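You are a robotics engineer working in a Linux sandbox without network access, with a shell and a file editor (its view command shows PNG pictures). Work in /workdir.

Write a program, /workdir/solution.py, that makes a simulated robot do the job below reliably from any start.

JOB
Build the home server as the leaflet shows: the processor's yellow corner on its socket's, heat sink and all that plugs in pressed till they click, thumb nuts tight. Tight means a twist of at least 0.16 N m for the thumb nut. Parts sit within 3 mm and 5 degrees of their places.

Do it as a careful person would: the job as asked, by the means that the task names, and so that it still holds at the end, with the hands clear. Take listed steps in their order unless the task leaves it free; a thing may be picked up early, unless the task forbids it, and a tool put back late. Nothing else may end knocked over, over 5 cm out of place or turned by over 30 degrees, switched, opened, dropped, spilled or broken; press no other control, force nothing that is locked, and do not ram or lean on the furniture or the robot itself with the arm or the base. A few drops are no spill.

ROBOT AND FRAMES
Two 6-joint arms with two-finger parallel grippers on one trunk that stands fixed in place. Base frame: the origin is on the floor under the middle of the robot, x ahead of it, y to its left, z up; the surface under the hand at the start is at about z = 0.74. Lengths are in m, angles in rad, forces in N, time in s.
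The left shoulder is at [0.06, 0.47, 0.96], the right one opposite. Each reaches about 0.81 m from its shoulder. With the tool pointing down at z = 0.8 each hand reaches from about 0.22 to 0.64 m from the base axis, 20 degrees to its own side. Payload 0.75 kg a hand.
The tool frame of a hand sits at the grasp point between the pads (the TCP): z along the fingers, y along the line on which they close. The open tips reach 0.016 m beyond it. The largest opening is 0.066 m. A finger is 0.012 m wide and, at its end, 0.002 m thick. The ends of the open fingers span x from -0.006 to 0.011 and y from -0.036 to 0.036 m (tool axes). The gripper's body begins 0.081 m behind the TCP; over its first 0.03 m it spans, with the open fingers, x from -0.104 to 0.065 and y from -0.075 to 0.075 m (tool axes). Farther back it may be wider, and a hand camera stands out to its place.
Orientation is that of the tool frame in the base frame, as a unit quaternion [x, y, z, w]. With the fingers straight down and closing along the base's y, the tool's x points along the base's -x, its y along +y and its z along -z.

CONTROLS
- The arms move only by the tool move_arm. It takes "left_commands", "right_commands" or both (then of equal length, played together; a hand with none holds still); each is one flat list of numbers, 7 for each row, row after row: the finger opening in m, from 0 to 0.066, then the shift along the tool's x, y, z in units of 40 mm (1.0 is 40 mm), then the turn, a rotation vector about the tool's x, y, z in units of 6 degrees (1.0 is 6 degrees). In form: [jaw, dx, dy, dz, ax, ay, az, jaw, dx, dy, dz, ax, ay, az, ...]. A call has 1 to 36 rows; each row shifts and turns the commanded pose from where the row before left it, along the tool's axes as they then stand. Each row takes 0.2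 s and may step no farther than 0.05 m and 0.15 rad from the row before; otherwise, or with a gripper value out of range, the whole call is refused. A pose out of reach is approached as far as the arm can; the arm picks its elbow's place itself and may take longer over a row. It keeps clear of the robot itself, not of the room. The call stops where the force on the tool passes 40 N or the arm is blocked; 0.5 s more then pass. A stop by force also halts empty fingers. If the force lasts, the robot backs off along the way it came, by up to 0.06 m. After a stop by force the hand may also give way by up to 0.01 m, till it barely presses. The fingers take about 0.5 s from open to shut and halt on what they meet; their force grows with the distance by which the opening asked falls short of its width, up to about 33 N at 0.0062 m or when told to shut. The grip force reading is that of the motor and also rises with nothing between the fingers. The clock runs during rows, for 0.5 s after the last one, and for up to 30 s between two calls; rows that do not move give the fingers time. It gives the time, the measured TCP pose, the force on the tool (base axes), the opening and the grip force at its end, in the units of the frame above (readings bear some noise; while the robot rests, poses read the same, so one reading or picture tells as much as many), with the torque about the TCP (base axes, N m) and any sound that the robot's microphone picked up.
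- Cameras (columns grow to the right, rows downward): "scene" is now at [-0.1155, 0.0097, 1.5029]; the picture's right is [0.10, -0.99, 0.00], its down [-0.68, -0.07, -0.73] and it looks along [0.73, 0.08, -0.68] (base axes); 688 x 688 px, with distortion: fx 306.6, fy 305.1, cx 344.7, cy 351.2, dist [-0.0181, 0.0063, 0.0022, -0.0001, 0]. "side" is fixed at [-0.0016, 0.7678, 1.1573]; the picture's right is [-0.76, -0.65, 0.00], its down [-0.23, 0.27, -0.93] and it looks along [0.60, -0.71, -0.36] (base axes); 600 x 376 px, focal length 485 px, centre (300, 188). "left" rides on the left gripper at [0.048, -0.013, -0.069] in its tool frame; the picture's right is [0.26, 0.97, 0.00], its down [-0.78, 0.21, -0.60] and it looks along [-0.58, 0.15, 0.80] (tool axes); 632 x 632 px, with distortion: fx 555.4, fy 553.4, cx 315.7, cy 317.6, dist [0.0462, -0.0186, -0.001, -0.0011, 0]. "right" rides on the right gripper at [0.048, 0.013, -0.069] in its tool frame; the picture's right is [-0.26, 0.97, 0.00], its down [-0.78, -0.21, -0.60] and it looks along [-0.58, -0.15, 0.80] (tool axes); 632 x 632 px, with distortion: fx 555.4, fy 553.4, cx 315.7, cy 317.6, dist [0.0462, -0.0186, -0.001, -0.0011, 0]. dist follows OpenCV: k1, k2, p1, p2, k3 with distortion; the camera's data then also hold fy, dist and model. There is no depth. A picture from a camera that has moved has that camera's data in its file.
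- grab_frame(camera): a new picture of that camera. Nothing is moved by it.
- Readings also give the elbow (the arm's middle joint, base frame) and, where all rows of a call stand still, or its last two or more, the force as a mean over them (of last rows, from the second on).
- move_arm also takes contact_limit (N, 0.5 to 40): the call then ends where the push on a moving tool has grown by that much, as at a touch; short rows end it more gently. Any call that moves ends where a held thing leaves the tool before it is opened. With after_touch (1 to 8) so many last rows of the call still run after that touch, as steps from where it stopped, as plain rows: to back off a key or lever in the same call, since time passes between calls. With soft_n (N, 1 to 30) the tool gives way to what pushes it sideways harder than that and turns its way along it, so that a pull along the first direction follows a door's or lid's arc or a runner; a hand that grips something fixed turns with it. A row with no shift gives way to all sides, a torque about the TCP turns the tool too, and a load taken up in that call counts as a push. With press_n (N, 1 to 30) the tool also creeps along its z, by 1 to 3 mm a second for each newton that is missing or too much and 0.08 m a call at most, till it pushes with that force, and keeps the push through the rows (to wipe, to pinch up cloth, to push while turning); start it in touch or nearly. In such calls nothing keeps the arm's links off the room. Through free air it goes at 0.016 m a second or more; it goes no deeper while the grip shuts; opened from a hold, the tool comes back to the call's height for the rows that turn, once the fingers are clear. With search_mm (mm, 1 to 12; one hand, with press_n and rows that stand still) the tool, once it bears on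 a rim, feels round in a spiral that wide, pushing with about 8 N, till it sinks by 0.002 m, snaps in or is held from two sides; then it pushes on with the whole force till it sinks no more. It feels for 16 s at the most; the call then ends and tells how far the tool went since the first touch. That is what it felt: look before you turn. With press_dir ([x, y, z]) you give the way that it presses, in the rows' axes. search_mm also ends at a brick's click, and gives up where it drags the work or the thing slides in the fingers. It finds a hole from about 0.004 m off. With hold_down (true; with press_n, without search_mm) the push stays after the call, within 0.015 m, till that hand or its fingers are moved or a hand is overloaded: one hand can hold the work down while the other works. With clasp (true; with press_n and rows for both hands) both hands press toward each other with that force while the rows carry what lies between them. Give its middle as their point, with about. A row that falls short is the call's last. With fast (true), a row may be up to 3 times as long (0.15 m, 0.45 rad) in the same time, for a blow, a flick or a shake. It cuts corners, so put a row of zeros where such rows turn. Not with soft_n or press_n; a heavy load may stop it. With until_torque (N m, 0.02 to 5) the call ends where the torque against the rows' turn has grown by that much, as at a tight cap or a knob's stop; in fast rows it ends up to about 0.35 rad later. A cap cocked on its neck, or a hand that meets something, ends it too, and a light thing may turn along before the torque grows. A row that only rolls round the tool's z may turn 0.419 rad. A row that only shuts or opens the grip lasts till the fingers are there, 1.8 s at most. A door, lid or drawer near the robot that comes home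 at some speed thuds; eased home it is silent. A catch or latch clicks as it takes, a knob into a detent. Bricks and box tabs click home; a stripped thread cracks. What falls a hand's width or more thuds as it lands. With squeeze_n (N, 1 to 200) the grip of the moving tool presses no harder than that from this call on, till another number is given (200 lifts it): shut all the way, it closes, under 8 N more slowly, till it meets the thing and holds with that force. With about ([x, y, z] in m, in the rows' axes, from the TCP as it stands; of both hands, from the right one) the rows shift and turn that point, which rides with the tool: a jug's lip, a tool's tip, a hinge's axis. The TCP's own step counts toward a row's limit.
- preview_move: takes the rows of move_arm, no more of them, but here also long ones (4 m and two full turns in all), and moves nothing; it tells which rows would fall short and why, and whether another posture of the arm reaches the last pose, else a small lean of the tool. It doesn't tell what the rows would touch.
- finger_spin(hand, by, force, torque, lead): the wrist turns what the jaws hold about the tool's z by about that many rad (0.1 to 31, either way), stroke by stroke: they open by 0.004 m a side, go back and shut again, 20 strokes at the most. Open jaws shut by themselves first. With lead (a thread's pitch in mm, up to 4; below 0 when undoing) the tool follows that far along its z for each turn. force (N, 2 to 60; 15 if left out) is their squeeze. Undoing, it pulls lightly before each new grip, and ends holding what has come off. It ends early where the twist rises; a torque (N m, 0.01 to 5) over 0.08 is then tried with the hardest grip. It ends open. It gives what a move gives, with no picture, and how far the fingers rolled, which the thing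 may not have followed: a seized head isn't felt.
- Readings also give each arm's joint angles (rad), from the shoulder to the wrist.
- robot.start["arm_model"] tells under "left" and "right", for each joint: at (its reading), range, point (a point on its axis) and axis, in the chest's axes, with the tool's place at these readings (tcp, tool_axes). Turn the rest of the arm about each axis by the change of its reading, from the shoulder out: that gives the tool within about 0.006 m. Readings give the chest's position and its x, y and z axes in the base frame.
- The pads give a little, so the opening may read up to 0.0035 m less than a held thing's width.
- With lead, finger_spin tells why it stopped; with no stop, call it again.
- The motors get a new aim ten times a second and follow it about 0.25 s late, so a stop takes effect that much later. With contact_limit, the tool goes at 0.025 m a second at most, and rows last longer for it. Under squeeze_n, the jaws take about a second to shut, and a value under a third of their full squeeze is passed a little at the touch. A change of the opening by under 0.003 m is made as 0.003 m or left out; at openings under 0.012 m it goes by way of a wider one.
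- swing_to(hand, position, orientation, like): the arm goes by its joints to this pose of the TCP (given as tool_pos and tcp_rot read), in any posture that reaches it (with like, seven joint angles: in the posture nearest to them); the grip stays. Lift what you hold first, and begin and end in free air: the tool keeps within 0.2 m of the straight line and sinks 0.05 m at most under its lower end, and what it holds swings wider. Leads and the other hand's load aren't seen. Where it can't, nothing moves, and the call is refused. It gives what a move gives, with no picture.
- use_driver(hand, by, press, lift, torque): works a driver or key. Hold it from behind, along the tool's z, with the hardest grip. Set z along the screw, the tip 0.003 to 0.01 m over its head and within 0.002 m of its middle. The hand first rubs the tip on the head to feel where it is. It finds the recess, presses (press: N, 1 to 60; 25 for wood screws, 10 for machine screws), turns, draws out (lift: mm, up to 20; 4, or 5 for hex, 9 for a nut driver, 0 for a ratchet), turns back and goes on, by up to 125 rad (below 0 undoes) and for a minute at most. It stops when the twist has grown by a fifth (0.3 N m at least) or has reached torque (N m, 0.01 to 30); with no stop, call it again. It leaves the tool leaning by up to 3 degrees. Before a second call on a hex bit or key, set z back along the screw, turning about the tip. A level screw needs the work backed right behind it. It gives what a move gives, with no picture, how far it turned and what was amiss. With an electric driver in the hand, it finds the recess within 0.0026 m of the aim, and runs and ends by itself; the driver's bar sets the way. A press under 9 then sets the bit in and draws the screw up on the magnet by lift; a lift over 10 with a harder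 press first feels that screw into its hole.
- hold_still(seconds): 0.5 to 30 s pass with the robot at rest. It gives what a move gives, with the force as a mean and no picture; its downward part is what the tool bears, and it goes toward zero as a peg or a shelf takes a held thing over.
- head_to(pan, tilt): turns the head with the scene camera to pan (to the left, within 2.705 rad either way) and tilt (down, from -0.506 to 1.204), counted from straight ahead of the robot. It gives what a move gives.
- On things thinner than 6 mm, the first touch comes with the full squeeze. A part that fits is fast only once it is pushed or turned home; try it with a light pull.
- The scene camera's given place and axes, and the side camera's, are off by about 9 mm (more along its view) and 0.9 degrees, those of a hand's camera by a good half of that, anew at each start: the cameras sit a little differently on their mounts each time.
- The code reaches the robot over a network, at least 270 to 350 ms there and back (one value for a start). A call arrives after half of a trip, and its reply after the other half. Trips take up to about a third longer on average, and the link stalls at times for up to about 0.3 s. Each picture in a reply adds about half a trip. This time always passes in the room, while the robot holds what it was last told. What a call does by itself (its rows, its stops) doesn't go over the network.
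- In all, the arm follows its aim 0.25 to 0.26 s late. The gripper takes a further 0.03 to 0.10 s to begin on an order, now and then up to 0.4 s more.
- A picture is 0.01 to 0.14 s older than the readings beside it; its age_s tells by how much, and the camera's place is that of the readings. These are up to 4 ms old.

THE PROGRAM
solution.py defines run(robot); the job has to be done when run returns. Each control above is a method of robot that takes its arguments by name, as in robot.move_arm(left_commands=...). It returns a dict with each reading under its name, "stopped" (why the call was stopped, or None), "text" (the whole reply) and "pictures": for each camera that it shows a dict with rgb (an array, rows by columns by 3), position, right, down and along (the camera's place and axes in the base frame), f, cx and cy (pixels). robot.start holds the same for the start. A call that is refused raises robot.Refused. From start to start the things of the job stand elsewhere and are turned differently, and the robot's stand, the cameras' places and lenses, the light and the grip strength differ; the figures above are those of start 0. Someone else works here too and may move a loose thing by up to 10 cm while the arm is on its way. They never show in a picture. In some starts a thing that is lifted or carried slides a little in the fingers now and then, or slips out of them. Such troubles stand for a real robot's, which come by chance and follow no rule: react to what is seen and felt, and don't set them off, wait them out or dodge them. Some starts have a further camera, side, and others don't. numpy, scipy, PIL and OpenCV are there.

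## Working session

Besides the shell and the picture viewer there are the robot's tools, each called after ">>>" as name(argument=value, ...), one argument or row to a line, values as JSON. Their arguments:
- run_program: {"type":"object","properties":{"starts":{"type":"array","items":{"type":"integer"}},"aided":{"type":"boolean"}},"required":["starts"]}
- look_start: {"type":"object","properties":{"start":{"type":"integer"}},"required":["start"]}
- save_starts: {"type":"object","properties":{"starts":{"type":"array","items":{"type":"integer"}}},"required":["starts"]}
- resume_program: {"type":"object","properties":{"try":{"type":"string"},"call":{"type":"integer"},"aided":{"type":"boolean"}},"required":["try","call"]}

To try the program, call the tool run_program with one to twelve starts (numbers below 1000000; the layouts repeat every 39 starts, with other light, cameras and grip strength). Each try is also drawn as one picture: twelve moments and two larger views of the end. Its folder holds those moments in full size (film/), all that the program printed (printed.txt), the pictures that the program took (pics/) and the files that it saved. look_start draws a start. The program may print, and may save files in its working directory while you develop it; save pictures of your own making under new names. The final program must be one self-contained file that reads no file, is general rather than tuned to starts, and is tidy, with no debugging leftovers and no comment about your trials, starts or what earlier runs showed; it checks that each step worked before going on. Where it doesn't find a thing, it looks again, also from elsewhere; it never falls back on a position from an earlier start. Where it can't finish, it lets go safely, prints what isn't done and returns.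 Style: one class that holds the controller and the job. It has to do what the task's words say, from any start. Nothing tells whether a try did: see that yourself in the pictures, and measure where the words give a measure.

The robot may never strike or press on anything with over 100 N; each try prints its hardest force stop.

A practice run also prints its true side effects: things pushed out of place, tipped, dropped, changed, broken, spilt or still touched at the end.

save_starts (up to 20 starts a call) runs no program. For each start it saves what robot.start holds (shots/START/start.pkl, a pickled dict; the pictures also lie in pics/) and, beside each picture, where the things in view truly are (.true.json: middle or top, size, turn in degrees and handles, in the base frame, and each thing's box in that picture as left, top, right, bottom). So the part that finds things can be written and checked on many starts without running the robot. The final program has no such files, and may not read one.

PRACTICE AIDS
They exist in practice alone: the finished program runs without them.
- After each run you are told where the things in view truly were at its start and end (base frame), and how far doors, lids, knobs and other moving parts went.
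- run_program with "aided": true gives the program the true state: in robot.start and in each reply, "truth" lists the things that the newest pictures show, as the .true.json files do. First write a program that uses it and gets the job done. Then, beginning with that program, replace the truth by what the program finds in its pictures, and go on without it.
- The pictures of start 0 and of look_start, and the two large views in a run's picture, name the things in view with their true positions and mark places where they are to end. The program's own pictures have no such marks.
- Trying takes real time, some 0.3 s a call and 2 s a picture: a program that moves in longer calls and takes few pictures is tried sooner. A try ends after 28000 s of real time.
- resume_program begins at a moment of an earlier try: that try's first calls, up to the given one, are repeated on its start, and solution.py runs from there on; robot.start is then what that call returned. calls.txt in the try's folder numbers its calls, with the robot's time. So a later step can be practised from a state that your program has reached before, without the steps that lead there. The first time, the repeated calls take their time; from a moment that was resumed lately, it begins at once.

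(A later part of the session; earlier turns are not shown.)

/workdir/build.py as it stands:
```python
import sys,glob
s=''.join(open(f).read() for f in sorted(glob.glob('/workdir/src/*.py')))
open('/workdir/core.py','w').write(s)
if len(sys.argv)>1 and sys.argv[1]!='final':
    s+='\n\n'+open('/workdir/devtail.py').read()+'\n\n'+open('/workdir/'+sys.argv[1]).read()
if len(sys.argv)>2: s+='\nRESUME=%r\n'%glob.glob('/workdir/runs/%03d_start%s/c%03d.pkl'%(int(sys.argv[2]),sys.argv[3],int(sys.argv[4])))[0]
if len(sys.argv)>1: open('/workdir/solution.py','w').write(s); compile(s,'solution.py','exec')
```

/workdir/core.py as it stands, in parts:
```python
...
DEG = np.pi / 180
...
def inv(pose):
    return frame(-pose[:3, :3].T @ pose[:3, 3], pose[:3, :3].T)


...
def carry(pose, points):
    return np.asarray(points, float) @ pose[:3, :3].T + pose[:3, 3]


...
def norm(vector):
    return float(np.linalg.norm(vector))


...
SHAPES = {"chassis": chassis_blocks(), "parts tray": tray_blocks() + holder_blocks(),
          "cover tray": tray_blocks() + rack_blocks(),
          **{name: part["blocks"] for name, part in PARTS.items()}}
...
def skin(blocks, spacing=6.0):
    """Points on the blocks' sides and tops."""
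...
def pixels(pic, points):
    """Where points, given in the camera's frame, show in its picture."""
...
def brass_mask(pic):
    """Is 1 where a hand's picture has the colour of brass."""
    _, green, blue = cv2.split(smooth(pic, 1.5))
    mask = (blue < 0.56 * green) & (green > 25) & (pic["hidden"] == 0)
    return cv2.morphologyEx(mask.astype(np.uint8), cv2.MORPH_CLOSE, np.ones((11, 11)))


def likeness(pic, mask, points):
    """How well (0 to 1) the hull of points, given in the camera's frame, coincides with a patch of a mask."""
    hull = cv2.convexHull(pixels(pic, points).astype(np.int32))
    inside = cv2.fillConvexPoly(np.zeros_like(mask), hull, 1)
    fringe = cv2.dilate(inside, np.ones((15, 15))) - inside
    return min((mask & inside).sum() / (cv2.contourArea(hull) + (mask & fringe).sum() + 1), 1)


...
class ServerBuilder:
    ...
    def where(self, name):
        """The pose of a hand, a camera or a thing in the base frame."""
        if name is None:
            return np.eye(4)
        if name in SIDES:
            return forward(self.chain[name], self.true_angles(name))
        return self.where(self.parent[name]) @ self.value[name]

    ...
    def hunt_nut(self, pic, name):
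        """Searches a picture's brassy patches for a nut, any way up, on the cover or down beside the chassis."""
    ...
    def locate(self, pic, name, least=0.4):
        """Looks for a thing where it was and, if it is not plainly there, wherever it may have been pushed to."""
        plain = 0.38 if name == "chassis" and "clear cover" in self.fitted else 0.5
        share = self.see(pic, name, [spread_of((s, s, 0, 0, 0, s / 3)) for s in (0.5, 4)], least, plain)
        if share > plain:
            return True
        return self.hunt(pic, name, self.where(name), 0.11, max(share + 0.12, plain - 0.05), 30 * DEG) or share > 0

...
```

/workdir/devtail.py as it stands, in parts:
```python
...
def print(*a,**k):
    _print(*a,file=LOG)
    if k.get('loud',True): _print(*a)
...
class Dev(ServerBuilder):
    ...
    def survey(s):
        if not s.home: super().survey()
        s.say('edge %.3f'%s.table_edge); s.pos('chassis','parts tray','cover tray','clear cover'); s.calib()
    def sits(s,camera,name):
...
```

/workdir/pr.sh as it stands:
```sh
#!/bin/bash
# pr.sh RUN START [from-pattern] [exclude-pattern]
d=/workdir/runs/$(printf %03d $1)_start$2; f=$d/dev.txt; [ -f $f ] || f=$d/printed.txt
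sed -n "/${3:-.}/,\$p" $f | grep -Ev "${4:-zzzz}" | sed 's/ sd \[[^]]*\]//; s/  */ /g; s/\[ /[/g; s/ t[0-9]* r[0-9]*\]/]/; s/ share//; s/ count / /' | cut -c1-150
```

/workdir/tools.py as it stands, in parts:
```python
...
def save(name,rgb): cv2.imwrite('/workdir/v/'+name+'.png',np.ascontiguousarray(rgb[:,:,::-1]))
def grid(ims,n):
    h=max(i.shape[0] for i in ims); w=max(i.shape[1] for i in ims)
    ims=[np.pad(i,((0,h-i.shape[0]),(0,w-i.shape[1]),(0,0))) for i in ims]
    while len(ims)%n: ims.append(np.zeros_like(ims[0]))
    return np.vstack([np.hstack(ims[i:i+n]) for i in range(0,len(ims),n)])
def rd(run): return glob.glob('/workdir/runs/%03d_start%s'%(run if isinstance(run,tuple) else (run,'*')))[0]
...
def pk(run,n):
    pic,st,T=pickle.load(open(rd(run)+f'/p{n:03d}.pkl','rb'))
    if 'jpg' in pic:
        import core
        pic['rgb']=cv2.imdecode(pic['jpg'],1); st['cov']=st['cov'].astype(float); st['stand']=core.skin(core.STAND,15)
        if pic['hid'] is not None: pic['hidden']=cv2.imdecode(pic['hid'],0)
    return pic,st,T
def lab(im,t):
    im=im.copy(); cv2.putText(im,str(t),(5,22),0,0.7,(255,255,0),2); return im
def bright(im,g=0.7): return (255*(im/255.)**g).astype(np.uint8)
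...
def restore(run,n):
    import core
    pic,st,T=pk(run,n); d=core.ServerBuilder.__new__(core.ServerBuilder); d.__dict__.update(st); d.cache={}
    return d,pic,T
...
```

View /workdir/v/a.png

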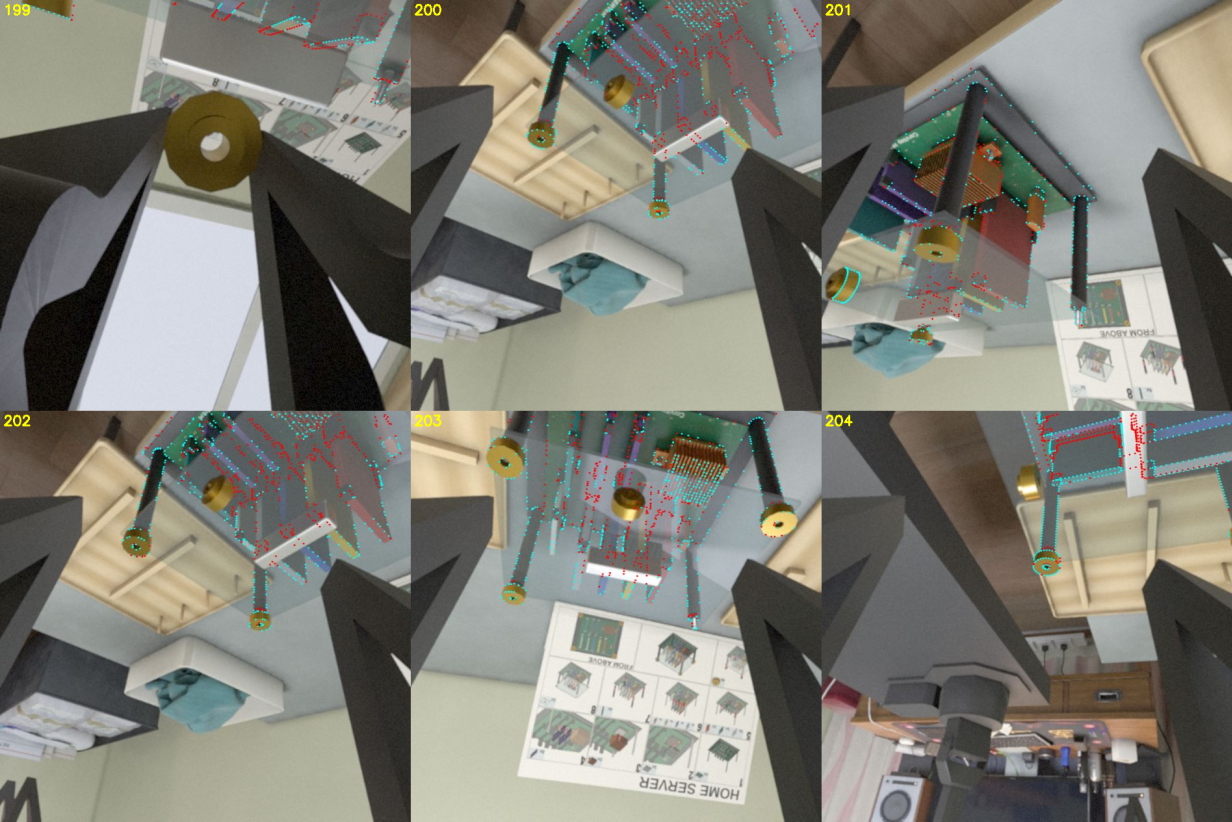

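```bash
cd /workdir && python3 build.py && grep -c . runs/046_start250/dev.txt && grep NUT runs/046_start250/dev.txt | sed -n '8,16p' | cut -c1-120 && cat > t65.py <<'E'
from t61 import *
if __name__=='__main__':
    import multiprocessing as mp
    J=[((46,234),n,'far left thumb nut') for n in (200,202,203,204)]+[((46,250),n,'far left thumb nut') for n in (215,216,217,218)]
    ims=sum(mp.Pool(2).map(job,J),[])
    for run,n,name in J:
        d,pic,T=restore(run,n); m=brass_mask(pic); uv=pixels(pic,carry(inv(d.where(pic['camera'])),d.where(name)[:3,3])).astype(int); a=np.clip(uv-50,0,531)
        im=pic['rgb'][a[1]:a[1]+100,a[0]:a[0]+100].copy(); mm_=m[a[1]:a[1]+100,a[0]:a[0]+100]
        im=cv2.resize(bright(im),None,fx=2,fy=2); cs,_=cv2.findContours(cv2.resize(mm_,None,fx=2,fy=2,interpolation=0),cv2.RETR_LIST,cv2.CHAIN_APPROX_NONE); cv2.drawContours(im,cs,-1,(255,0,255),1); ims.append(lab(im,n))
    save('a',grid(ims,6))
E
python3 t65.py
```

```text
1506
[770 t1799 r2586] NUT 171 far right thumb nut True chassis [302.3  -0.4 871.9] tilt 0 head 176
[867 t2064 r2926] NUT 182 near right thumb nut True parts tray [374.1 245.0 743.8] tilt 0 head 19
[869 t2074 r2962] NUT 183 near right thumb nut True parts tray [374.0 244.7 743.9] tilt 0 head 102
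[1011 t2428 r3399] NUT 198 near left thumb nut True parts tray [321.7 305.1 743.8] tilt 0 head 8
[1013 t2438 r3420] NUT 199 near left thumb nut True parts tray [321.8 305.2 743.8] tilt 0 head 13
[1120 t2705 r3721] NUT 211 far left thumb nut True parts tray [372.0 309.0 755.3] tilt 90 head 145
[1122 t2714 r3739] NUT 212 far left thumb nut True parts tray [372.5 309.1 754.8] tilt 91 head 146
[1140 t2783 r3905] NUT 215 far left thumb nut False chassis [285.5   2.8 883.6] tilt 90 head -2
[1142 t2814 r3923] NUT 216 far left thumb nut False chassis [285.1   3.8 883.6] tilt 90 head -2
(46, 234) 202 False 22s 0.64 L0.86 t49 h28 (325 -2 882) | 0.64 L0.89 t126 h-157 (326 -4 879) | 0.64 L0.91 t90 h9 (327 -4 880)
(46, 234) 200 False 22s 0.67 L0.84 t49 h37 (326 -4 879) | 0.64 L0.86 t89 h178 (325 -3 881) | 0.64 L0.91 t90 h8 (328 -4 880)
(46, 234) 203 False 9s 0.55 L0.78 t55 h-9 (330 -3 883) | 0.54 L0.61 t82 h-1 (331 -1 876) | 0.49 L0.55 t90 h-179 (326 -2 880)
(46, 234) 204 False 17s 0.64 L0.76 t80 h177 (322 -4 880) | 0.63 L0.76 t90 h1 (324 -4 880) | 0.63 L0.61 t125 h86 (285 -100 756)
(46, 250) 216 False 2s 0.51 L0.55 t1 h126 (433 -75 884) | 0.40 L0.43 t132 h-93 (433 -73 880) | 0.40 L0.40 t90 h-80 (434 -75 885)
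(46, 250) 217 False 0s 
(46, 250) 218 False 1s 0.53 L0.47 t2 h-126 (431 -101 885) | 0.39 L0.37 t109 h44 (430 -101 887)
(46, 250) 215 False 28s 0.66 L0.85 t48 h29 (297 2 881) | 0.66 L0.85 t90 h-1 (296 3 882) | 0.64 L0.87 t89 h175 (296 3 882)
```

View /workdir/v/a.png

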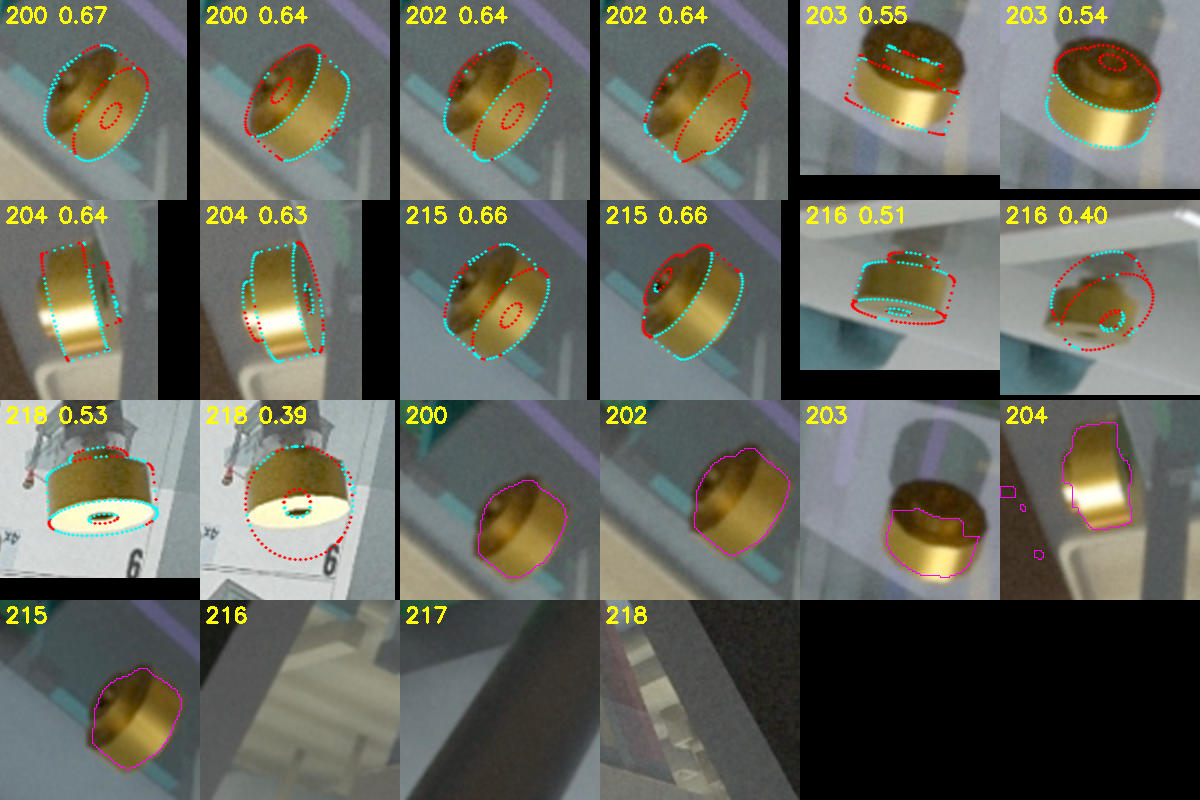

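```bash
cd /workdir && for s in 156 212 233 234 236 237 240 242 245 247 250 261; do echo -n "$s: "; grep ' NUT ' runs/046_start$s/dev.txt | sed 's/.* NUT //; s/ thumb nut//; s/\[.*\]//; s/parts tray/P/; s/cover tray/T/; s/chassis/C/; s/far //; s/near //; s/left //; s/right //; s/True/+/; s/False/-/; s/ tilt / /; s/ head .*//; s/  */ /g' | head -26 | tr '\n' '|'; echo; done; cat t64.py
```

```text
156: 140 + P 0|141 + P 0|155 + P 0|156 + P 0|168 + P 0|169 + P 0|173 + P 0|174 + P 0|184 + P 0|185 + P 0|
212: 141 + P 0|142 + P 0|156 + P 180|157 + P 180|160 + C 90|161 + C 90|164 + C 0|165 + C 0|176 + P 0|177 + P 0|187 + P 0|188 + P 0|
233: 143 + P 90|144 + P 90|149 - C 90|150 - C 90|151 - C 90|152 - C 90|153 - C 90|154 - C 90|155 - C 90|156 - C 90|157 - C 90|158 + C 90|161 + C 0|162 + C 0|174 + P 0|175 + P 0|188 + P 139|189 + P 139|192 - C 90|193 - C 90|194 - C 90|195 - C 90|196 - C 90|197 - C 90|198 - C 90|199 - C 90|
234: 156 + P 0|157 + P 0|171 + P 0|172 + P 0|185 + P 0|186 + P 0|196 + P 180|197 + P 180|200 - C 90|201 + C 90|202 - C 90|203 - C 90|204 - C 90|207 - C 90|208 + C 90|209 - C 90|210 - C 90|211 - C 90|214 - C 90|215 + C 90|216 - C 90|217 - C 90|218 - C 90|221 - C 90|222 + C 90|223 - C 90|
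236: 140 + P 0|141 + P 0|159 + P 0|160 + P 0|178 + P 0|179 + P 0|189 + P 0|190 + P 0|
237: 146 + P 0|147 + P 0|159 + P 0|160 + P 0|172 + P 0|173 + P 0|184 + P 0|185 + P 0|
240: 170 + P 0|171 + P 1|179 + C 0|180 + C 0|190 + P 0|191 + P 180|194 + C 90|195 - C 90|196 + C 90|199 + C 0|200 + C 0|210 + P 0|211 + P 180|214 + C 90|215 + C 129|218 + C 0|219 + C 0|233 + P 21|234 + P 21|
242: 138 + P 0|139 + P 0|153 + P 0|154 + P 0|168 + P 0|169 + P 0|186 - P 0|187 - P 0|188 - P 0|189 - P 0|190 - P 0|191 + P 42|192 + P 42|195 + C 0|196 + C 0|
245: 159 + P 0|160 + P 0|172 + P 0|173 + P 0|177 + P 0|178 + P 0|194 + P 0|195 + P 0|199 + P 0|200 + P 0|210 + P 180|211 + P 180|215 + P 180|216 + P 180|219 - C 90|220 - C 90|221 - C 90|222 + C 90|223 + C 90|226 + C 180|227 + C 180|230 + C 44|231 + C 90|234 + C 180|235 + C 180|238 + C 42|
247: 158 + P 0|159 + P 0|171 + P 0|172 + P 1|186 + P 0|187 + P 0|197 + P 0|198 + P 0|
250: 151 + P 0|152 + P 0|160 + C 0|161 + C 0|165 + C 0|166 + C 0|170 + C 0|171 + C 0|182 + P 0|183 + P 0|198 + P 0|199 + P 0|211 + P 90|212 + P 91|215 - C 90|216 - C 90|217 - C 90|218 - C 90|219 - C 90|220 - C 90|221 - C 90|222 - C 90|223 - C 90|224 - C 90|225 - C 90|226 - C 90|
261: 141 + P 0|142 + P 0|154 + P 0|155 + P 0|167 + P 147|168 - P 147|169 + P 146|172 + C 88|173 + C 89|176 + C 0|177 + C 0|186 + C 0|187 + C 0|200 + C 0|201 + C 0|214 + C 0|215 + C 0|228 + C 0|229 + C 0|242 + C 0|243 + C 0|256 + C 0|257 + C 0|270 + C 0|271 + C 0|
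from tools import *
import re,core
from core import *
rows={}
for dd in sorted(glob.glob('runs/04[35]_*'))[::2]:
    run=(int(dd[5:8]),dd.split('start')[1]); t=open(dd+'/dev.txt').read(); done=set()
    for m in re.finditer(r'pic (\d+) (\w+) +(\w+ \w+ thumb nut) share ([\d.]+)',t):
        n,name=int(m.group(1)),m.group(3)
        if n in done: continue
        done.add(n); old=max(float(x) for x in re.findall(r'pic %d \w+ +%s share ([\d.]+)'%(n,name),t))
        if old<0.3: continue
        d,pic,T=restore(run,n); sup=d.parent[name]; held=sup in SIDES
        d.see(pic,'chassis' if held else sup,[spread_of((1.5,1.5,0,0,0,0.4))],0.33)
        if held: s=d.see_in_hand(pic,name); k='held'
        elif d.entered(name): s=d.see(pic,name,(0.0,spread_of((2,2,3,3,3,3))),0.2); k='post'
        else: s=d.see(pic,name,[spread_of((s,s,0,0,0,s)) for s in (0.3,3)],0.2); k=sup
        st=pk(run,n+1)[1] if os.path.exists(rd(run)+'/p%03d.pkl'%(n+1)) else None
        dv=untwist(inv(st['value'][name])@d.value[name])[:3]*1e3 if held and st and st['parent'][name]==sup else np.zeros(3)
        rows.setdefault(k,[]).append((old,s,*dv))
for k,v in rows.items(): print(k,len(v),'\n',np.round(np.percentile(v,[0,5,50,95,100],axis=0),2).T)
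```

```bash
cd /workdir && cat > t66.py <<'E'
from tools import *
import re,sys,time
import core
from core import *
S={233:(143,149,158,188,192,193),234:(196,200,202,203,204),240:(191,194,195,215,233),242:(191,),245:(210,219,220,221,226,230,238),250:(211,215),261:(167,168,172),212:(141,160,164)}
def job(a):
    s,n,col=a; run=(46,s); m=re.search(r'NUT %d (\w+ \w+ thumb nut) '%n,open(rd(run)+'/dev.txt').read()); name=m.group(1)
    for nm in SHAPES:
        if 'thumb' in nm:
            for b in SHAPES[nm][:2]: b['colour']=col
    d,pic,T=restore(run,n); log=[]; m=d.match; mask=brass_mask(pic); P=skin(SHAPES[name],3)
    def match(p,nm,extra=0.0):
        g=d.where(nm); f=m(p,nm,extra); W=d.where(p['camera'])@f['pose']; L=likeness(p,mask,carry(f['pose'],P)); t=np.arccos(np.clip(g[2,2],-1,1))/DEG
        log.append(((f['share']+L)/2-(0.045 if 30<t<80 or 100<t<150 else 0.005),f['count'],W,f,L)); return f
    d.locate(pic,d.parent[name],0.3); d.match=match; r=d.hunt_nut(pic,name)
    log=[l for l in log if l[1]>=12]; log.sort(key=lambda l:-l[0]); out=[]
    for l in log:
        if all(l[2][:3,2]@o[2][:3,2]<0.9 or norm(l[2][:3,3]-o[2][:3,3])>0.02 for o in out): out.append(l)
    return ' '.join('%.2f/%3.0f/%4.0f'%(s,np.arccos(np.clip(W[2,2],-1,1))/DEG,np.arctan2(W[1,2],W[0,2])/DEG) for s,c,W,f,L in out[:2])
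if __name__=='__main__':
    import multiprocessing as mp
    cols=eval(sys.argv[1]); J=[(s,n,c) for s in S for n in S[s] for c in cols]
    R=mp.Pool(2).map(job,J,1)
    for k in range(0,len(J),len(cols)): print(J[k][:2],'  |  '.join(R[k:k+len(cols)]))
E
time python3 t66.py "[(205,160,35),(130,95,20),(90,60,12)]"
```

```text
Still running in the background as job /tmp/bash_jobs.1000/80cb906bfc02 (pid 14353).
```

```bash
cd /workdir && ./pr.sh 46 261 . "pic |settle|bear|haul|roll|truth|HOLD" | awk '/NUT 167/{f=1} f' | head -42 | cut -c1-130; echo; ./pr.sh 46 242 "install clear" "pic |settle|haul|roll|HOLD|GRIP|NUT|REGR|regroup|until|torque" | head -40 | cut -c1-140
```

```text
[936] NUT 167 near left thumb nut True parts tray [408.7 346.6 761.6] tilt 147 head 179
[938] NUT 168 near left thumb nut False parts tray [408.7 346.7 761.6] tilt 147 head 179
[940] NUT 169 near left thumb nut True parts tray [409.5 348.5 760.2] tilt 146 head 179
[940] MARK install near left thumb nut
[940] GRIP left near left thumb nut merit -1.06 [4.7 2.7 -4.2] tilt 170 take 43 put 43
[940] GRIP left near left thumb nut merit -2.86 [-10.5 0.0 6.1] tilt 90 take 59 put 90
[940] GRIP left near left thumb nut merit -1.06 [4.7 2.7 -4.2] tilt 170 take 43 put 80
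[940] GRIP left near left thumb nut merit -1.06 [4.7 2.7 -4.2] tilt 170 take 43 put 80
[960] NUT 172 near left thumb nut True chassis [373.5 -33.5 880.6] tilt 88 head -3
[962] NUT 173 near left thumb nut True chassis [373.0 -34.0 881.0] tilt 89 head -2
[962] GRIP right near left thumb nut merit -1.36 [-9.8 0.0 13.9] tilt 80 take 9 put 80
[962] GRIP right near left thumb nut merit 1.06 [-10.5 0.0 12.1] tilt 90 take 1 put 0
[962] GRIP right near left thumb nut merit -1.36 [-9.8 0.0 13.9] tilt 80 take 9 put 80
[982] NUT 176 near left thumb nut True chassis [375.1 -38.5 870.7] tilt 0 head 3
[983] NUT 177 near left thumb nut True chassis [375.3 -38.7 870.7] tilt 0 head 9
[983] GRIP right near left thumb nut merit 0.89 [0.0 0.0 19.0] tilt 0 take 0 put 0
[983] GRIP right near left thumb nut merit 0.89 [0.0 0.0 19.0] tilt 0 take 0 put 0
[1000] GRIP right near left thumb nut merit 0.94 [0.0 0.0 19.0] tilt 0 take 0 put 0
[1000] GRIP right near left thumb nut merit 0.94 [0.0 0.0 19.0] tilt 0 take 0 put 0
[1021] GRIP right near left thumb nut merit 0.94 [0.0 0.0 19.0] tilt 0 take 0 put 0
[1021] GRIP right near left thumb nut merit 0.94 [0.0 0.0 19.0] tilt 0 take 0 put 0
Trouble: the near left thumb nut cannot be stood upright
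[1036] REGROUP near left thumb nut
[1036] MARK regroup
[1043] HUNT 185 chassis False 
[1046] NUT 186 near left thumb nut True chassis [375.4 -38.1 870.8] tilt 0 head 39
[1047] NUT 187 near left thumb nut True chassis [376.0 -38.0 870.6] tilt 0 head 8
[1047] MARK install near left thumb nut
[1047] GRIP right near left thumb nut merit 0.89 [0.0 0.0 19.0] tilt 0 take 0 put 0
[1047] GRIP right near left thumb nut merit 0.89 [0.0 0.0 19.0] tilt 0 take 0 put 0
[1063] GRIP right near left thumb nut merit 0.94 [0.0 0.0 19.0] tilt 0 take 0 put 0
[1063] GRIP right near left thumb nut merit 0.94 [0.0 0.0 19.0] tilt 0 take 0 put 0
[1080] GRIP right near left thumb nut merit 0.94 [0.0 0.0 19.0] tilt 0 take 0 put 0
[1080] GRIP right near left thumb nut merit 0.94 [0.0 0.0 19.0] tilt 0 take 0 put 0
[1099] GRIP right near left thumb nut merit 0.94 [0.0 0.0 19.0] tilt 0 take 0 put 0
[1099] GRIP right near left thumb nut merit 0.94 [0.0 0.0 19.0] tilt 0 take 0 put 0
[1115] GRIP right near left thumb nut merit 0.94 [0.0 0.0 19.0] tilt 0 take 0 put 0
[1115] GRIP right near left thumb nut merit 0.94 [0.0 0.0 19.0] tilt 0 take 0 put 0
Trouble: the near left thumb nut cannot be stood upright
[1136] REGROUP near left thumb nut
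[1136] MARK regroup
[1143] HUNT 199 chassis False 

[598] MARK install clear cover
[608] HUNT 129 chassis False 
[618] bear [0. 0. 0.] F [11.3 16.4 0.4] [-1.5 1.0 16.5 0.0 1.3 -0.1] gap 13.7
[619] bear [-0. -0. -4.] F [8.1 10.1 -3.9] [0.2 -1.9 13.6 0.1 0.4 0.0] gap 13.7
[620] bear [2. 0. -4.] F [1.4 3. 0.5] [0.1 -1.5 1.3 -0.2 -0.4 -0.2] gap 13.7
[621] bear [-0. -0. -3.] F [-6.7 -9.5 3.6] [-0.1 -0.8 0.7 -0.1 -0.3 -0.3] gap 13.7
[622] bear [2. 0. -3.] F [8.3 11.6 10.6] [-1.9 0.5 0.6 0.3 0.4 -0.1] gap 13.7
[626] SITS clear cover True [-1.9 0.6 2.2 0.3 -0.2 -0.0]
[626] truth clear cover -90.0 0 in chassis [-1.0 1.0 141.0]
[626] MARK install far right thumb nut
 !heard 636 thud
Trouble: dropped on purpose 68 -24
[646] HUNT 137 chassis False 
[650] MARK install far right thumb nut
[666] bear [-0. -0. -2.] F [9.2 -15.6 0.9] [-2.1 0.6 1.4 0.1 -0.0 -0.2] gap 23.6
[695] bear [0. 0. 0.] F [8.6 7.9 -0.6] [-0.8 1.9 10.2 0.7 0.6 -0.2] gap 23.9
[696] bear [-0. -0. -4.] F [11.5 11.6 1.1] [-0.4 0.4 9.2 0.3 0.5 -0.2] gap 23.9
[697] bear [2. 0. -4.] F [-0.6 0.1 -3.6] [-0.1 0.1 6.7 0.3 0.7 -0.1] gap 23.9
[698] bear [1.5 0. -3. ] F [-1.8 -1.3 -1.7] [0.5 -0.1 8.8 0.6 0.8 -0.2] gap 23.9
[712] bear [0. 0. 0.] F [18.1 16.8 0.4] [-0.3 0.7 5.9 0.8 -0.0 0.1] gap 23.9
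[713] bear [1.5 0. -3. ] F [4.3 3.6 -0.6] [0.0 0.5 5.9 1.1 -0.0 0.1] gap 23.9
[714] MARK screw far right thumb nut
[754] TWIST 0.45 far right thumb nut
[757] SITS far right thumb nut True [-0.0 -0.2 1.0 0.1 0.2 0.0]
[757] MARK install near right thumb nut
Trouble: dropped on purpose 21 -0
[777] HUNT 152 chassis False 
[780] MARK install near right thumb nut
[799] bear [-0. -0. -2.] F [-6.6 11.5 3.8] [0.8 -0.1 1.8 0.3 -0.3 -0.1] gap 23.9
[825] bear [0. 0. 0.] F [-3.5 -4.3 0.9] [0.6 0.4 5.5 -0.2 0.3 0.1] gap 22.8
[826] bear [1.5 0. -3. ] F [-1.4 -1.8 9.2] [0.7 0.4 5.4 -0.6 0.2 -0.1] gap 22.8
[827] MARK screw near right thumb nut
[859] TWIST 0.21 near right thumb nut
[865] TWIST 0.04 near right thumb nut
[873] TWIST 0.37 near right thumb nut
[876] SITS near right thumb nut True [0.4 0.2 0.9 0.1 0.3 0.0]
[876] MARK install near left thumb nut
Trouble: dropped on purpose 61 43
[895] HUNT 167 chassis False 
[899] MARK install near left thumb nut
```

```bash
cd /workdir && ls runs/046_start242 | grep -Ev '^[opc][0-9]+\.' ; python3 - <<'E'
from tools import *
import glob
for s in (242,236):
    n=max(int(f[-7:-4]) for f in glob.glob(rd((46,s))+'/p[0-9]*.pkl'))
    seen={}
    for k in range(n-30,n+1):
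        for t in pk((46,s),k)[2] or []: seen[t['name']+str(np.round(t['centre'][:2],1))]=(k,t['centre'],t['tilt'],t['yaw'])
    for k,v in seen.items():
        if any(w in k for w in ('tube','cover','chassis','drive')): print(s,k,v)
E
grep -E "TWIST|SITS.*nut|screw" runs/046_start242/dev.txt | cut -c1-110; grep -E "truth (clear|spacer)" runs/04[356]_*/dev.txt | grep clear | awk '{print $NF}' | sort | uniq -c
```

```text
calls.txt
dev.txt
film
film.png
log.pkl
pics
printed.txt
solution.py
242 server chassis[0.4 0. ] (204, [0.395, 0.01, 0.81], 0, -93.0)
242 spacer tube[0.5 0.1] (204, [0.482, 0.108, 0.807], 0, -48.0)
242 spacer tube[ 0.5 -0.1] (204, [0.472, -0.097, 0.807], 0, -30.0)
242 spacer tube[0.3 0.1] (204, [0.319, 0.116, 0.807], 0, -109.0)
242 spacer tube[ 0.3 -0.1] (204, [0.308, -0.088, 0.807], 0, -20.0)
242 clear cover[0.4 0. ] (204, [0.397, 0.011, 0.881], 0, -93.0)
242 red drive[0.4 0.1] (204, [0.439, 0.052, 0.81], 0, -93.0)
242 yellow drive[0.4 0. ] (204, [0.437, 0.025, 0.81], 0, -93.0)
242 blue drive[ 0.4 -0. ] (204, [0.436, -0.003, 0.81], 0, -93.0)
236 server chassis[0.4 0. ] (201, [0.393, 0.02, 0.81], 0, -91.0)
236 spacer tube[0.5 0.1] (201, [0.477, 0.12, 0.807], 0, -47.0)
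236 spacer tube[ 0.5 -0.1] (201, [0.472, -0.084, 0.807], 0, -30.0)
236 spacer tube[0.3 0.1] (201, [0.313, 0.123, 0.807], 0, -107.0)
236 spacer tube[ 0.3 -0.1] (201, [0.309, -0.081, 0.807], 0, -16.0)
236 clear cover[0.4 0. ] (201, [0.392, 0.021, 0.879], 0, -91.0)
236 red drive[0.4 0.1] (201, [0.435, 0.064, 0.81], 0, -91.0)
236 yellow drive[0.4 0. ] (201, [0.434, 0.036, 0.81], 0, -91.0)
236 blue drive[0.4 0. ] (201, [0.434, 0.008, 0.81], 0, -91.0)
[714 t1572 r1932] MARK screw far right thumb nut
[754 t1664 r2004] TWIST 0.45 far right thumb nut
[757 t1668 r2009] SITS far right thumb nut True [-0.0 -0.2  1.0  0.1  0.2  0.0]
[827 t1860 r2370] MARK screw near right thumb nut
[859 t1939 r2434] TWIST 0.21 near right thumb nut
[865 t1947 r2443] TWIST 0.04 near right thumb nut
[873 t1959 r2452] TWIST 0.37 near right thumb nut
[876 t1962 r2456] SITS near right thumb nut True [0.4 0.2 0.9 0.1 0.3 0.0]
[920 t2085 r2678] MARK screw near left thumb nut
[957 t2169 r2746] TWIST 0.05 near left thumb nut
[976 t2199 r2764] TWIST 0.08 near left thumb nut
[987 t2218 r2779] TWIST 0.05 near left thumb nut
[998 t2238 r2794] TWIST 0.10 near left thumb nut
[1012 t2261 r2812] TWIST 0.08 near left thumb nut
[1022 t2279 r2828] TWIST 0.16 near left thumb nut
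[1028 t2287 r2837] TWIST -0.01 near left thumb nut
[1036 t2300 r2850] TWIST 0.42 near left thumb nut
[1039 t2304 r2858] SITS near left thumb nut True [-0.1  0.0  2.1 -0.1 -0.0 -0.0]
[1135 t2582 r3431] MARK screw far left thumb nut
[1182 t2683 r3529] TWIST 0.52 far left thumb nut
[1185 t2686 r3534] SITS far left thumb nut True [ 0.1 -0.0  1.5 -0.1 -0.0  0.0]
     10 139.0]
      2 141.0]
```

```bash
cd /workdir && for f in runs/0[34]*_*/dev.txt; do a=$(grep -E "truth clear" $f | tail -1 | sed 's/.*chassis//'); [ -n "$a" ] && echo "$(echo $f | cut -c6-17) $a $(grep 'SITS clear' $f | tail -1 | sed 's/.*cover//') $(grep -B12 'SITS clear' $f | grep bear | tail -1 | sed 's/.*\] \[/[/')"; done | tr -s ' ' | cut -c1-130; cat /tmp/bash_jobs.1000/80cb906bfc02/stdout
```

```text
046_start156 [ -1.0 1.0 139.0] True [-1.9 0.2 0.3 0.3 -0.2 0.1] [-1.5 0.7 -0.4 -0.2 0.3 0.4] gap 13.6
046_start212 [ -1.0 0.0 139.0] True [-0.5 0.6 -1.0 0.4 -0.3 -0.0] [-1.3 -0.6 0.9 0.4 -0.2 -0.2] gap 13.7
046_start233 [ 1.0 -1.0 139.0] True [ 0.0 1.1 0.3 -0.2 0.2 -0.0] [-0.1 1.3 -0.4 -0.5 -0.2 -0.1] gap 13.5
046_start234 [ -1.0 1.0 139.0] True [-1.2 0.3 0.0 0.4 -0.3 -0.0] [-1.0 0.2 -1.3 -0.1 0.3 0.1] gap 13.7
046_start236 [ -0.0 1.0 139.0] True [-1.4 -0.0 0.8 0.2 0.3 0.5] [-0.2 -0.5 3.2 -0.2 -0.4 -0.2] gap 13.4
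046_start237 [ 1.0 1.0 139.0] True [ 0.2 -0.1 0.8 -0.2 0.2 -0.1] [ 0.6 -0.6 0.1 -0.1 -0.2 0.1] gap 13.5
046_start240 [ 0.0 0.0 139.0] True [ 0.4 0.5 0.5 -0.1 1.4 -0.9] [ 0.8 -0.3 -0.4 0.2 -0.4 -0.2] gap 13.5
046_start242 [ -1.0 1.0 141.0] True [-1.9 0.6 2.2 0.3 -0.2 -0.0] [-1.9 0.5 0.6 0.3 0.4 -0.1] gap 13.7
046_start245 [ -1.0 1.0 139.0] True [ 1.9 0.0 0.6 -0.2 0.2 -0.1] [ 0.7 -1.2 -0.9 0.4 0.4 0.3] gap 13.6
046_start247 [ 1.0 1.0 139.0] True [-0.5 -0.3 1.1 0.3 -0.5 -0.1] [-0.9 -0.6 0.4 -0.1 -0.1 0.2] gap 13.6
046_start250 [ 1.0 -1.0 141.0] True [-0.7 1.5 1.6 -0.5 0.5 -0.2] [ 2.0 -0.7 2.9 -0.6 -0.8 -0.1] gap 13.5
046_start261 [ 1.0 -1.0 139.0] True [-0.5 0.8 -0.4 -0.5 0.4 -0.3] [-0.0 0.8 0.9 -0.3 0.0 0.2] gap 13.5
```

```bash
cd /workdir && python3 - <<'E'
from tools import *
import glob
for s in (242,250):
    n=max(int(f[-7:-4]) for f in glob.glob(rd((46,s))+'/p[0-9]*.pkl')); last=None
    for k in range(120,n+1):
        for t in pk((46,s),k)[2] or []:
            if t['name']=='clear cover' and (t['centre'][2],t['tilt'])!=last: last=(t['centre'][2],t['tilt']); print(s,k,t['centre'],t['tilt'],t['yaw'])
E
./pr.sh 46 250 "install clear" "pic |settle|haul|roll|HOLD|GRIP|NUT|REGR|regroup|until|torque" | head -14; cat /tmp/bash_jobs.1000/80cb906bfc02/stdout
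```

```text
242 120 [0.446, -0.246, 0.771] 0 -89.0
242 129 [0.394, 0.009, 0.896] 1 -91.0
242 134 [0.399, 0.012, 0.881] 0 -90.0
250 120 [0.333, -0.318, 0.771] 0 -104.0
250 134 [0.367, 0.013, 0.897] 1 90.0
250 137 [0.366, 0.013, 0.898] 1 90.0
250 139 [0.366, 0.015, 0.906] 0 90.0
250 141 [0.364, 0.014, 0.896] 1 90.0
250 143 [0.365, 0.012, 0.904] 1 91.0
250 145 [0.365, 0.012, 0.904] 0 91.0
250 147 [0.365, 0.015, 0.881] 0 90.0
250 158 [0.365, 0.016, 0.88] 1 89.0
250 173 [0.365, 0.016, 0.879] 0 90.0
[595] MARK install clear cover
[607] HUNT 134 chassis False 
[616] bear [0. 0. 0.] F [13.7 22. -0.9] [1.7 -0.4 13.4 -0.3 -0.3 -0.1] gap 13.5
[617] bear [-0. -0. -4.] F [8.6 13.5 -1.7] [1.7 -0.1 13.1 -0.5 -0.5 -0.1] gap 13.5
[618] bear [2. 0. -4.] F [-4.4 -7.4 -8.9] [1.8 0.3 11.8 -0.8 -0.3 -0.1] gap 13.5
[629] bear [0. 0. 0.] F [-0.1 0.1 2. ] [0.8 -1.0 14.7 0.1 0.7 0.1] gap 13.5
[630] bear [-0. -0. -4.] F [16.2 25.9 -0.4] [0.9 -0.8 12.8 -0.2 -0.3 0.0] gap 13.6
[631] bear [2. 0. -4.] F [1. 2.6 -2.7] [-0.4 0.1 15.0 -0.0 -0.3 0.2] gap 13.6
[641] bear [0. 0. 0.] F [-9.1 -14.2 -2.4] [1.8 -0.5 12.2 0.1 0.2 -0.1] gap 13.5
[642] bear [-0. -0. -4.] F [16.6 26.6 -2.8] [1.8 -0.4 6.4 -0.1 -0.2 -0.1] gap 13.5
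[643] bear [-0. -0. -3.] F [14.1 22.8 -0.1] [2.0 -0.2 3.9 -0.4 -0.6 -0.1] gap 13.5
[644] bear [2. 0. -3.] F [9.3 14.3 -2.6] [1.9 -0.5 5.6 -0.7 -0.8 -0.1] gap 13.5
[645] bear [3. 0. -3.] F [6.5 10.2 7.8] [2.0 -0.7 3.0 -0.6 -0.8 -0.1] gap 13.5
[647] bear [4. 0. -3.] F [8.4 13.4 9.4] [2.0 -0.7 2.9 -0.6 -0.8 -0.1] gap 13.5
```

```bash
cd /workdir && python3 - <<'E'
import re,glob
for f in sorted(glob.glob('runs/046_*/dev.txt')):
    t=open(f).read(); out=[]
    for m in re.finditer(r'MARK screw (.*?)\n(.*?)(SITS.*?\]\n|Trouble)',t,re.S):
        b=m.group(2); first=b.split('TWIST')[0]
        turns=sum(float(x)+2.8 for x in re.findall(r'roll jaw 0 to 2.80 q6 (\S+)',b.replace('q6 -','q6 +').replace('q6 +','q6 ')) if False)
        q=[float(x) for x in re.findall(r'roll jaw 0 to 2.80 q6 (\S+)',b)]
        z=re.findall(r'\[(.*?)\]',m.group(3)); 
        sg=1 if q[0]>0 else -1
        out.append('%.1f/%d/%s'%(sum(sg*x+2.8 for x in q)/6.283,b.count('TWIST'),z[-1].split()[2] if z else '-'))
    print(f[9:17],*out)
E
cat /tmp/bash_jobs.1000/80cb906bfc02/stdout
```

```text
start156 6.0/1/-0.5 6.0/1/-0.7 6.1/1/-0.2 6.1/2/-0.7
start212 6.0/1/-0.7 6.1/2/-0.4 6.1/1/0.0 6.0/1/-0.4
start233 6.0/3/-1.0 6.1/2/-0.7 6.1/1/-0.1 6.1/1/-0.7
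start234 6.1/1/-0.4 6.1/2/-0.5 6.1/1/-0.1
start236 6.0/1/-0.5 6.1/3/-0.7 6.0/1/0.0 6.3/6/-0.6
start237 6.1/1/-0.9 6.0/1/-0.2 6.1/2/0.0 6.0/1/-0.7
start240 6.0/1/-0.6 6.1/1/-0.8 6.0/3/-0.0 6.0/1/-0.5
start242 4.1/1/1.0 4.0/3/0.9 4.5/8/2.1 4.1/1/1.5
start245 6.0/1/-1.0 6.0/1/-0.8 6.1/1/0.2 6.0/1/-0.5
start247 6.1/1/-0.6 6.0/1/-0.4 6.0/1/0.1 6.1/1/-0.5
start250 0.9/2/-0.5 6.2/4/-0.5 6.0/3/-0.1
start261 6.1/1/-0.5 6.0/1/-0.7
```

```bash
cd /workdir && cat > q16.py <<'E'
import re,glob,sys
for f in sorted(glob.glob('runs/%s_*/dev.txt'%sys.argv[1])):
    t=open(f).read(); out=[]
    for m in re.finditer(r'MARK screw (.*?)\n(.*?)(SITS.*?\]\n|Trouble)',t,re.S):
        b=m.group(2); q=[float(x) for x in re.findall(r'roll jaw 0 to 2.80 q6 (\S+)',b)]
        if q: out.append('%.1f'%(sum((1 if q[0]>0 else -1)*x+2.8 for x in q)/6.283))
    c=re.findall(r'SITS clear cover (\w+) \[(.*?)\]',t); w=re.findall(r'bear \[ ?(\d)\. +0\. +-3\.\] F .*?\] \[(.*?)\] gap 1[23]',t)
    print(f[5:17],*out,'| seen',*[x[1].split()[2] for x in c],'| felt',*['%s:%s'%(a,b.split()[2]) for a,b in w])
E
python3 q16.py '04[0-5]' | awk '{print}' | cut -c1-100; cat /tmp/bash_jobs.1000/80cb906bfc02/stdout
```

```text
040_start156 0.9 | seen 0.4 | felt
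040_start157 6.1 6.0 6.0 6.0 | seen -0.3 | felt
040_start158 6.1 6.4 6.0 6.0 | seen 0.6 | felt
040_start159 6.1 6.2 6.1 6.1 | seen 0.4 | felt
040_start160 | seen | felt
040_start161 6.3 6.1 6.1 6.2 | seen 0.8 | felt
040_start163 6.1 6.1 6.2 6.1 | seen 0.4 | felt
040_start164 6.0 6.0 6.1 6.1 | seen 0.3 | felt
040_start165 6.1 6.1 6.0 6.0 | seen 0.7 | felt
040_start171 6.1 6.2 6.0 6.1 | seen 1.6 | felt
040_start174 5.9 4.0 4.0 5.9 | seen 2.2 | felt
040_start183 6.8 6.0 6.1 6.0 | seen -0.4 | felt
041_start167 6.0 6.2 6.1 6.1 | seen 0.8 | felt
041_start170 6.0 6.0 6.0 6.1 | seen -0.9 | felt
041_start172 6.2 6.0 6.0 6.1 | seen -0.6 | felt
041_start175 6.1 6.1 6.0 6.1 | seen 0.9 | felt
041_start176 6.0 6.1 6.0 6.1 | seen 0.2 | felt
041_start177 | seen | felt
041_start178 6.1 6.0 6.1 6.1 | seen 1.4 | felt
041_start182 4.1 4.1 4.2 4.1 | seen 2.1 | felt
041_start185 | seen -0.7 | felt
041_start186 6.1 6.1 6.0 6.1 | seen 0.8 | felt
041_start194 6.0 6.2 6.2 6.1 | seen -0.4 | felt
041_start199 6.0 4.0 4.0 5.9 | seen 1.7 | felt
042_start177 | seen | felt
042_start182 6.2 6.0 6.0 6.0 | seen 0.0 | felt 2:-0.1
042_start185 6.1 6.1 6.0 6.1 | seen -0.9 | felt 2:-0.4
042_start205 6.0 6.0 6.1 6.1 | seen -1.0 | felt 2:-0.4
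042_start208 6.0 6.2 6.1 6.1 | seen 0.6 | felt 2:-0.3
042_start209 6.0 6.1 6.1 6.1 | seen -1.2 | felt 2:1.0 3:0.7
042_start212 6.1 6.1 | seen -0.9 | felt 2:0.6
042_start226 6.2 6.1 6.1 6.1 | seen 0.6 | felt 2:3.4 3:3.6 4:0.3
042_start227 6.0 6.2 6.0 6.2 | seen -0.0 | felt 2:0.6
042_start229 6.1 6.1 6.2 6.0 | seen -0.4 | felt 2:0.0
042_start230 6.1 6.1 6.1 6.1 | seen -1.1 | felt 2:0.1
042_start232 6.9 6.2 6.0 6.1 | seen 1.5 | felt 2:0.3
043_start177 6.2 6.1 6.1 6.0 | seen 0.5 | felt 2:4.6 3:1.2 4:0.9
043_start212 6.1 6.2 6.1 6.1 | seen -1.2 | felt 2:4.1 3:0.6
043_start233 6.1 6.2 6.3 6.0 | seen 0.3 | felt 2:0.0
043_start243 6.1 6.1 6.1 6.0 | seen 0.3 | felt 2:-0.6
043_start244 6.1 6.2 6.0 6.1 | seen 0.7 | felt 2:-0.4
043_start246 6.2 6.0 6.0 6.0 | seen 0.3 | felt 2:0.1
043_start247 6.2 6.3 6.0 6.1 | seen 0.3 | felt 2:-0.2
043_start249 6.2 6.2 6.1 6.1 | seen -0.0 | felt 2:1.8 3:3.4 4:5.1
043_start251 6.3 6.9 6.0 6.2 | seen -0.5 | felt 2:0.6
043_start255 6.9 6.0 6.2 6.1 | seen -0.2 | felt 2:0.8
043_start261 6.2 6.0 6.1 6.9 | seen 0.7 | felt 2:2.1 3:1.0 4:0.9
043_start262 6.1 6.1 6.1 6.0 | seen 0.1 | felt 2:-0.3
044_start5/d | seen | felt
044_start8/d | seen | felt
045_start234 | seen 1.1 | felt 2:8.1 3:11.1 4:13.8
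045_start235 6.1 6.1 6.0 6.2 | seen 1.0 | felt 2:-0.3
045_start236 6.0 6.2 6.0 6.0 | seen -0.1 | felt 2:0.7
045_start237 6.0 6.1 6.1 6.1 | seen 0.4 | felt 2:-1.2
045_start238 6.1 6.1 6.0 6.1 | seen 0.9 | felt 2:0.3
045_start239 | seen | felt
045_start240 6.1 6.1 6.3 6.2 | seen 0.8 | felt 2:-0.8
045_start241 6.0 6.1 6.0 6.0 | seen 1.1 | felt 2:-0.0
045_start242 1.8 | seen 0.6 | felt 2:1.3 3:0.8
045_start245 0.4 | seen 0.4 | felt 2:-0.9
045_start248 6.1 6.1 6.0 6.0 | seen -1.3 | felt 2:4.2 3:5.0 4:6.4
045_start250 6.8 | seen 2.1 | felt 2:3.5 3:2.5 4:2.4
```

```bash
cd /workdir && ./pr.sh 46 240 "MARK tidy" "pic |settle|roll|GRIP|NUT" | head -70 | cut -c1-135; cat /tmp/bash_jobs.1000/80cb906bfc02/stdout
```

```text
[1335] MARK tidy
[1335] MARK shove chassis
[1337] HOLD chassis 5 of 5 left [-104.0 82.0 55.9] tilt 55 right [102.2 82.1 62.2] tilt 40 goal [390.0 -66.3] -94.8
[1347] haul left pull [0. 0.] F [1.1 0.8 1.1] gap 13.5 at [480.4 91.3 788.0]
[1347] haul right pull [0. 0.] F [-3.2 -2.1 3.1] gap 13.9 at [461.9 -105.4 794.3]
[1348] haul left pull [2. -3.2] F [-15.8 15.3 10. ] gap 13.1 at [483.7 83.3 787.7]
[1348] haul right pull [-1.4 -3. ] F [14.2 11.8 -7.8] gap 13.9 at [458.6 -111.8 794.4]
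[1349] haul left pull [1.1 -4. ] F [-9. 11.2 4.4] gap 13.1 at [489.9 66.1 787.5]
[1349] haul right pull [-0.5 -5. ] F [15.1 17.2 -8.2] gap 13.9 at [450.6 -126.2 794.3]
[1350] haul left pull [-0.4 -4.8] F [-7.9 14.4 4.3] gap 13.1 at [494.1 52.2 787.4]
[1350] haul right pull [0.8 -7.7] F [10.3 18.7 -6.5] gap 13.9 at [446.9 -138.5 794.3]
[1351] haul left pull [-2.9 -4.3] F [-3.6 13.3 2.7] gap 13.1 at [495.8 34.1 787.5]
[1351] haul right pull [3. -9.9] F [6.4 20.6 -5.3] gap 13.9 at [445.4 -155.9 794.5]
 !call 1352 move_arm stopped in row 4 (right hand): the arm was blocked; the commanded pose is now the measured one
[1361] POS chassis [391.6 -47.8 739.7] yaw -101.8 tilt 0.1
[1361] MARK shove parts tray
[1361] HOLD parts tray 8 of 8 left [-128.2 13.0 22.0] tilt 0 goal [482.9 219.0] -85.2
[1371] haul left pull [0. 0.] F [9.8 -0.8 -0.3] gap 3.6 at [483.7 447.1 755.0]
[1372] haul left pull [-0.8 -0.5] F [-11.8 2.3 4.5] gap 3.6 at [486.2 433.4 755.0]
[1373] haul left pull [-1.3 -0.6] F [-10.3 2.9 2.4] gap 3.6 at [485.7 414.9 754.9]
[1374] haul left pull [-1.6 -0.6] F [-11.3 3.8 3.2] gap 3.6 at [485.6 397.0 755.1]
[1375] haul left pull [-1.8 -0.8] F [-9.6 4.8 3.6] gap 3.6 at [486.1 382.1 754.9]
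[1376] haul left pull [-2. -0.7] F [-10.9 5.1 3. ] gap 3.6 at [485.9 363.6 755.0]
[1377] haul left pull [-1.7 -1.7] F [-11.3 6.6 5.1] gap 3.6 at [486.1 352.3 755.1]
[1378] haul left pull [-1.5 -2.6] F [14. 1.6 -5.8] gap 3.6 at [484.8 352.7 755.3]
[1379] haul left pull [-2.5 -3.1] F [-10.1 9. 2.1] gap 3.6 at [487.3 351.2 755.2]
[1380] haul left pull [-2.9 -3.8] F [14.7 4.7 -6.3] gap 3.6 at [486.0 351.7 755.3]
[1381] haul left pull [-3.1 -4.6] F [14. 5.1 -0.8] gap 3.6 at [485.5 351.8 755.2]
[1387] POS parts tray [484.6 222.3 739.9] yaw -84.3 tilt 0.1
The server is built.
[1388] end {'move_arm': 2065, 'grab_frame': 351} cpu 669
```

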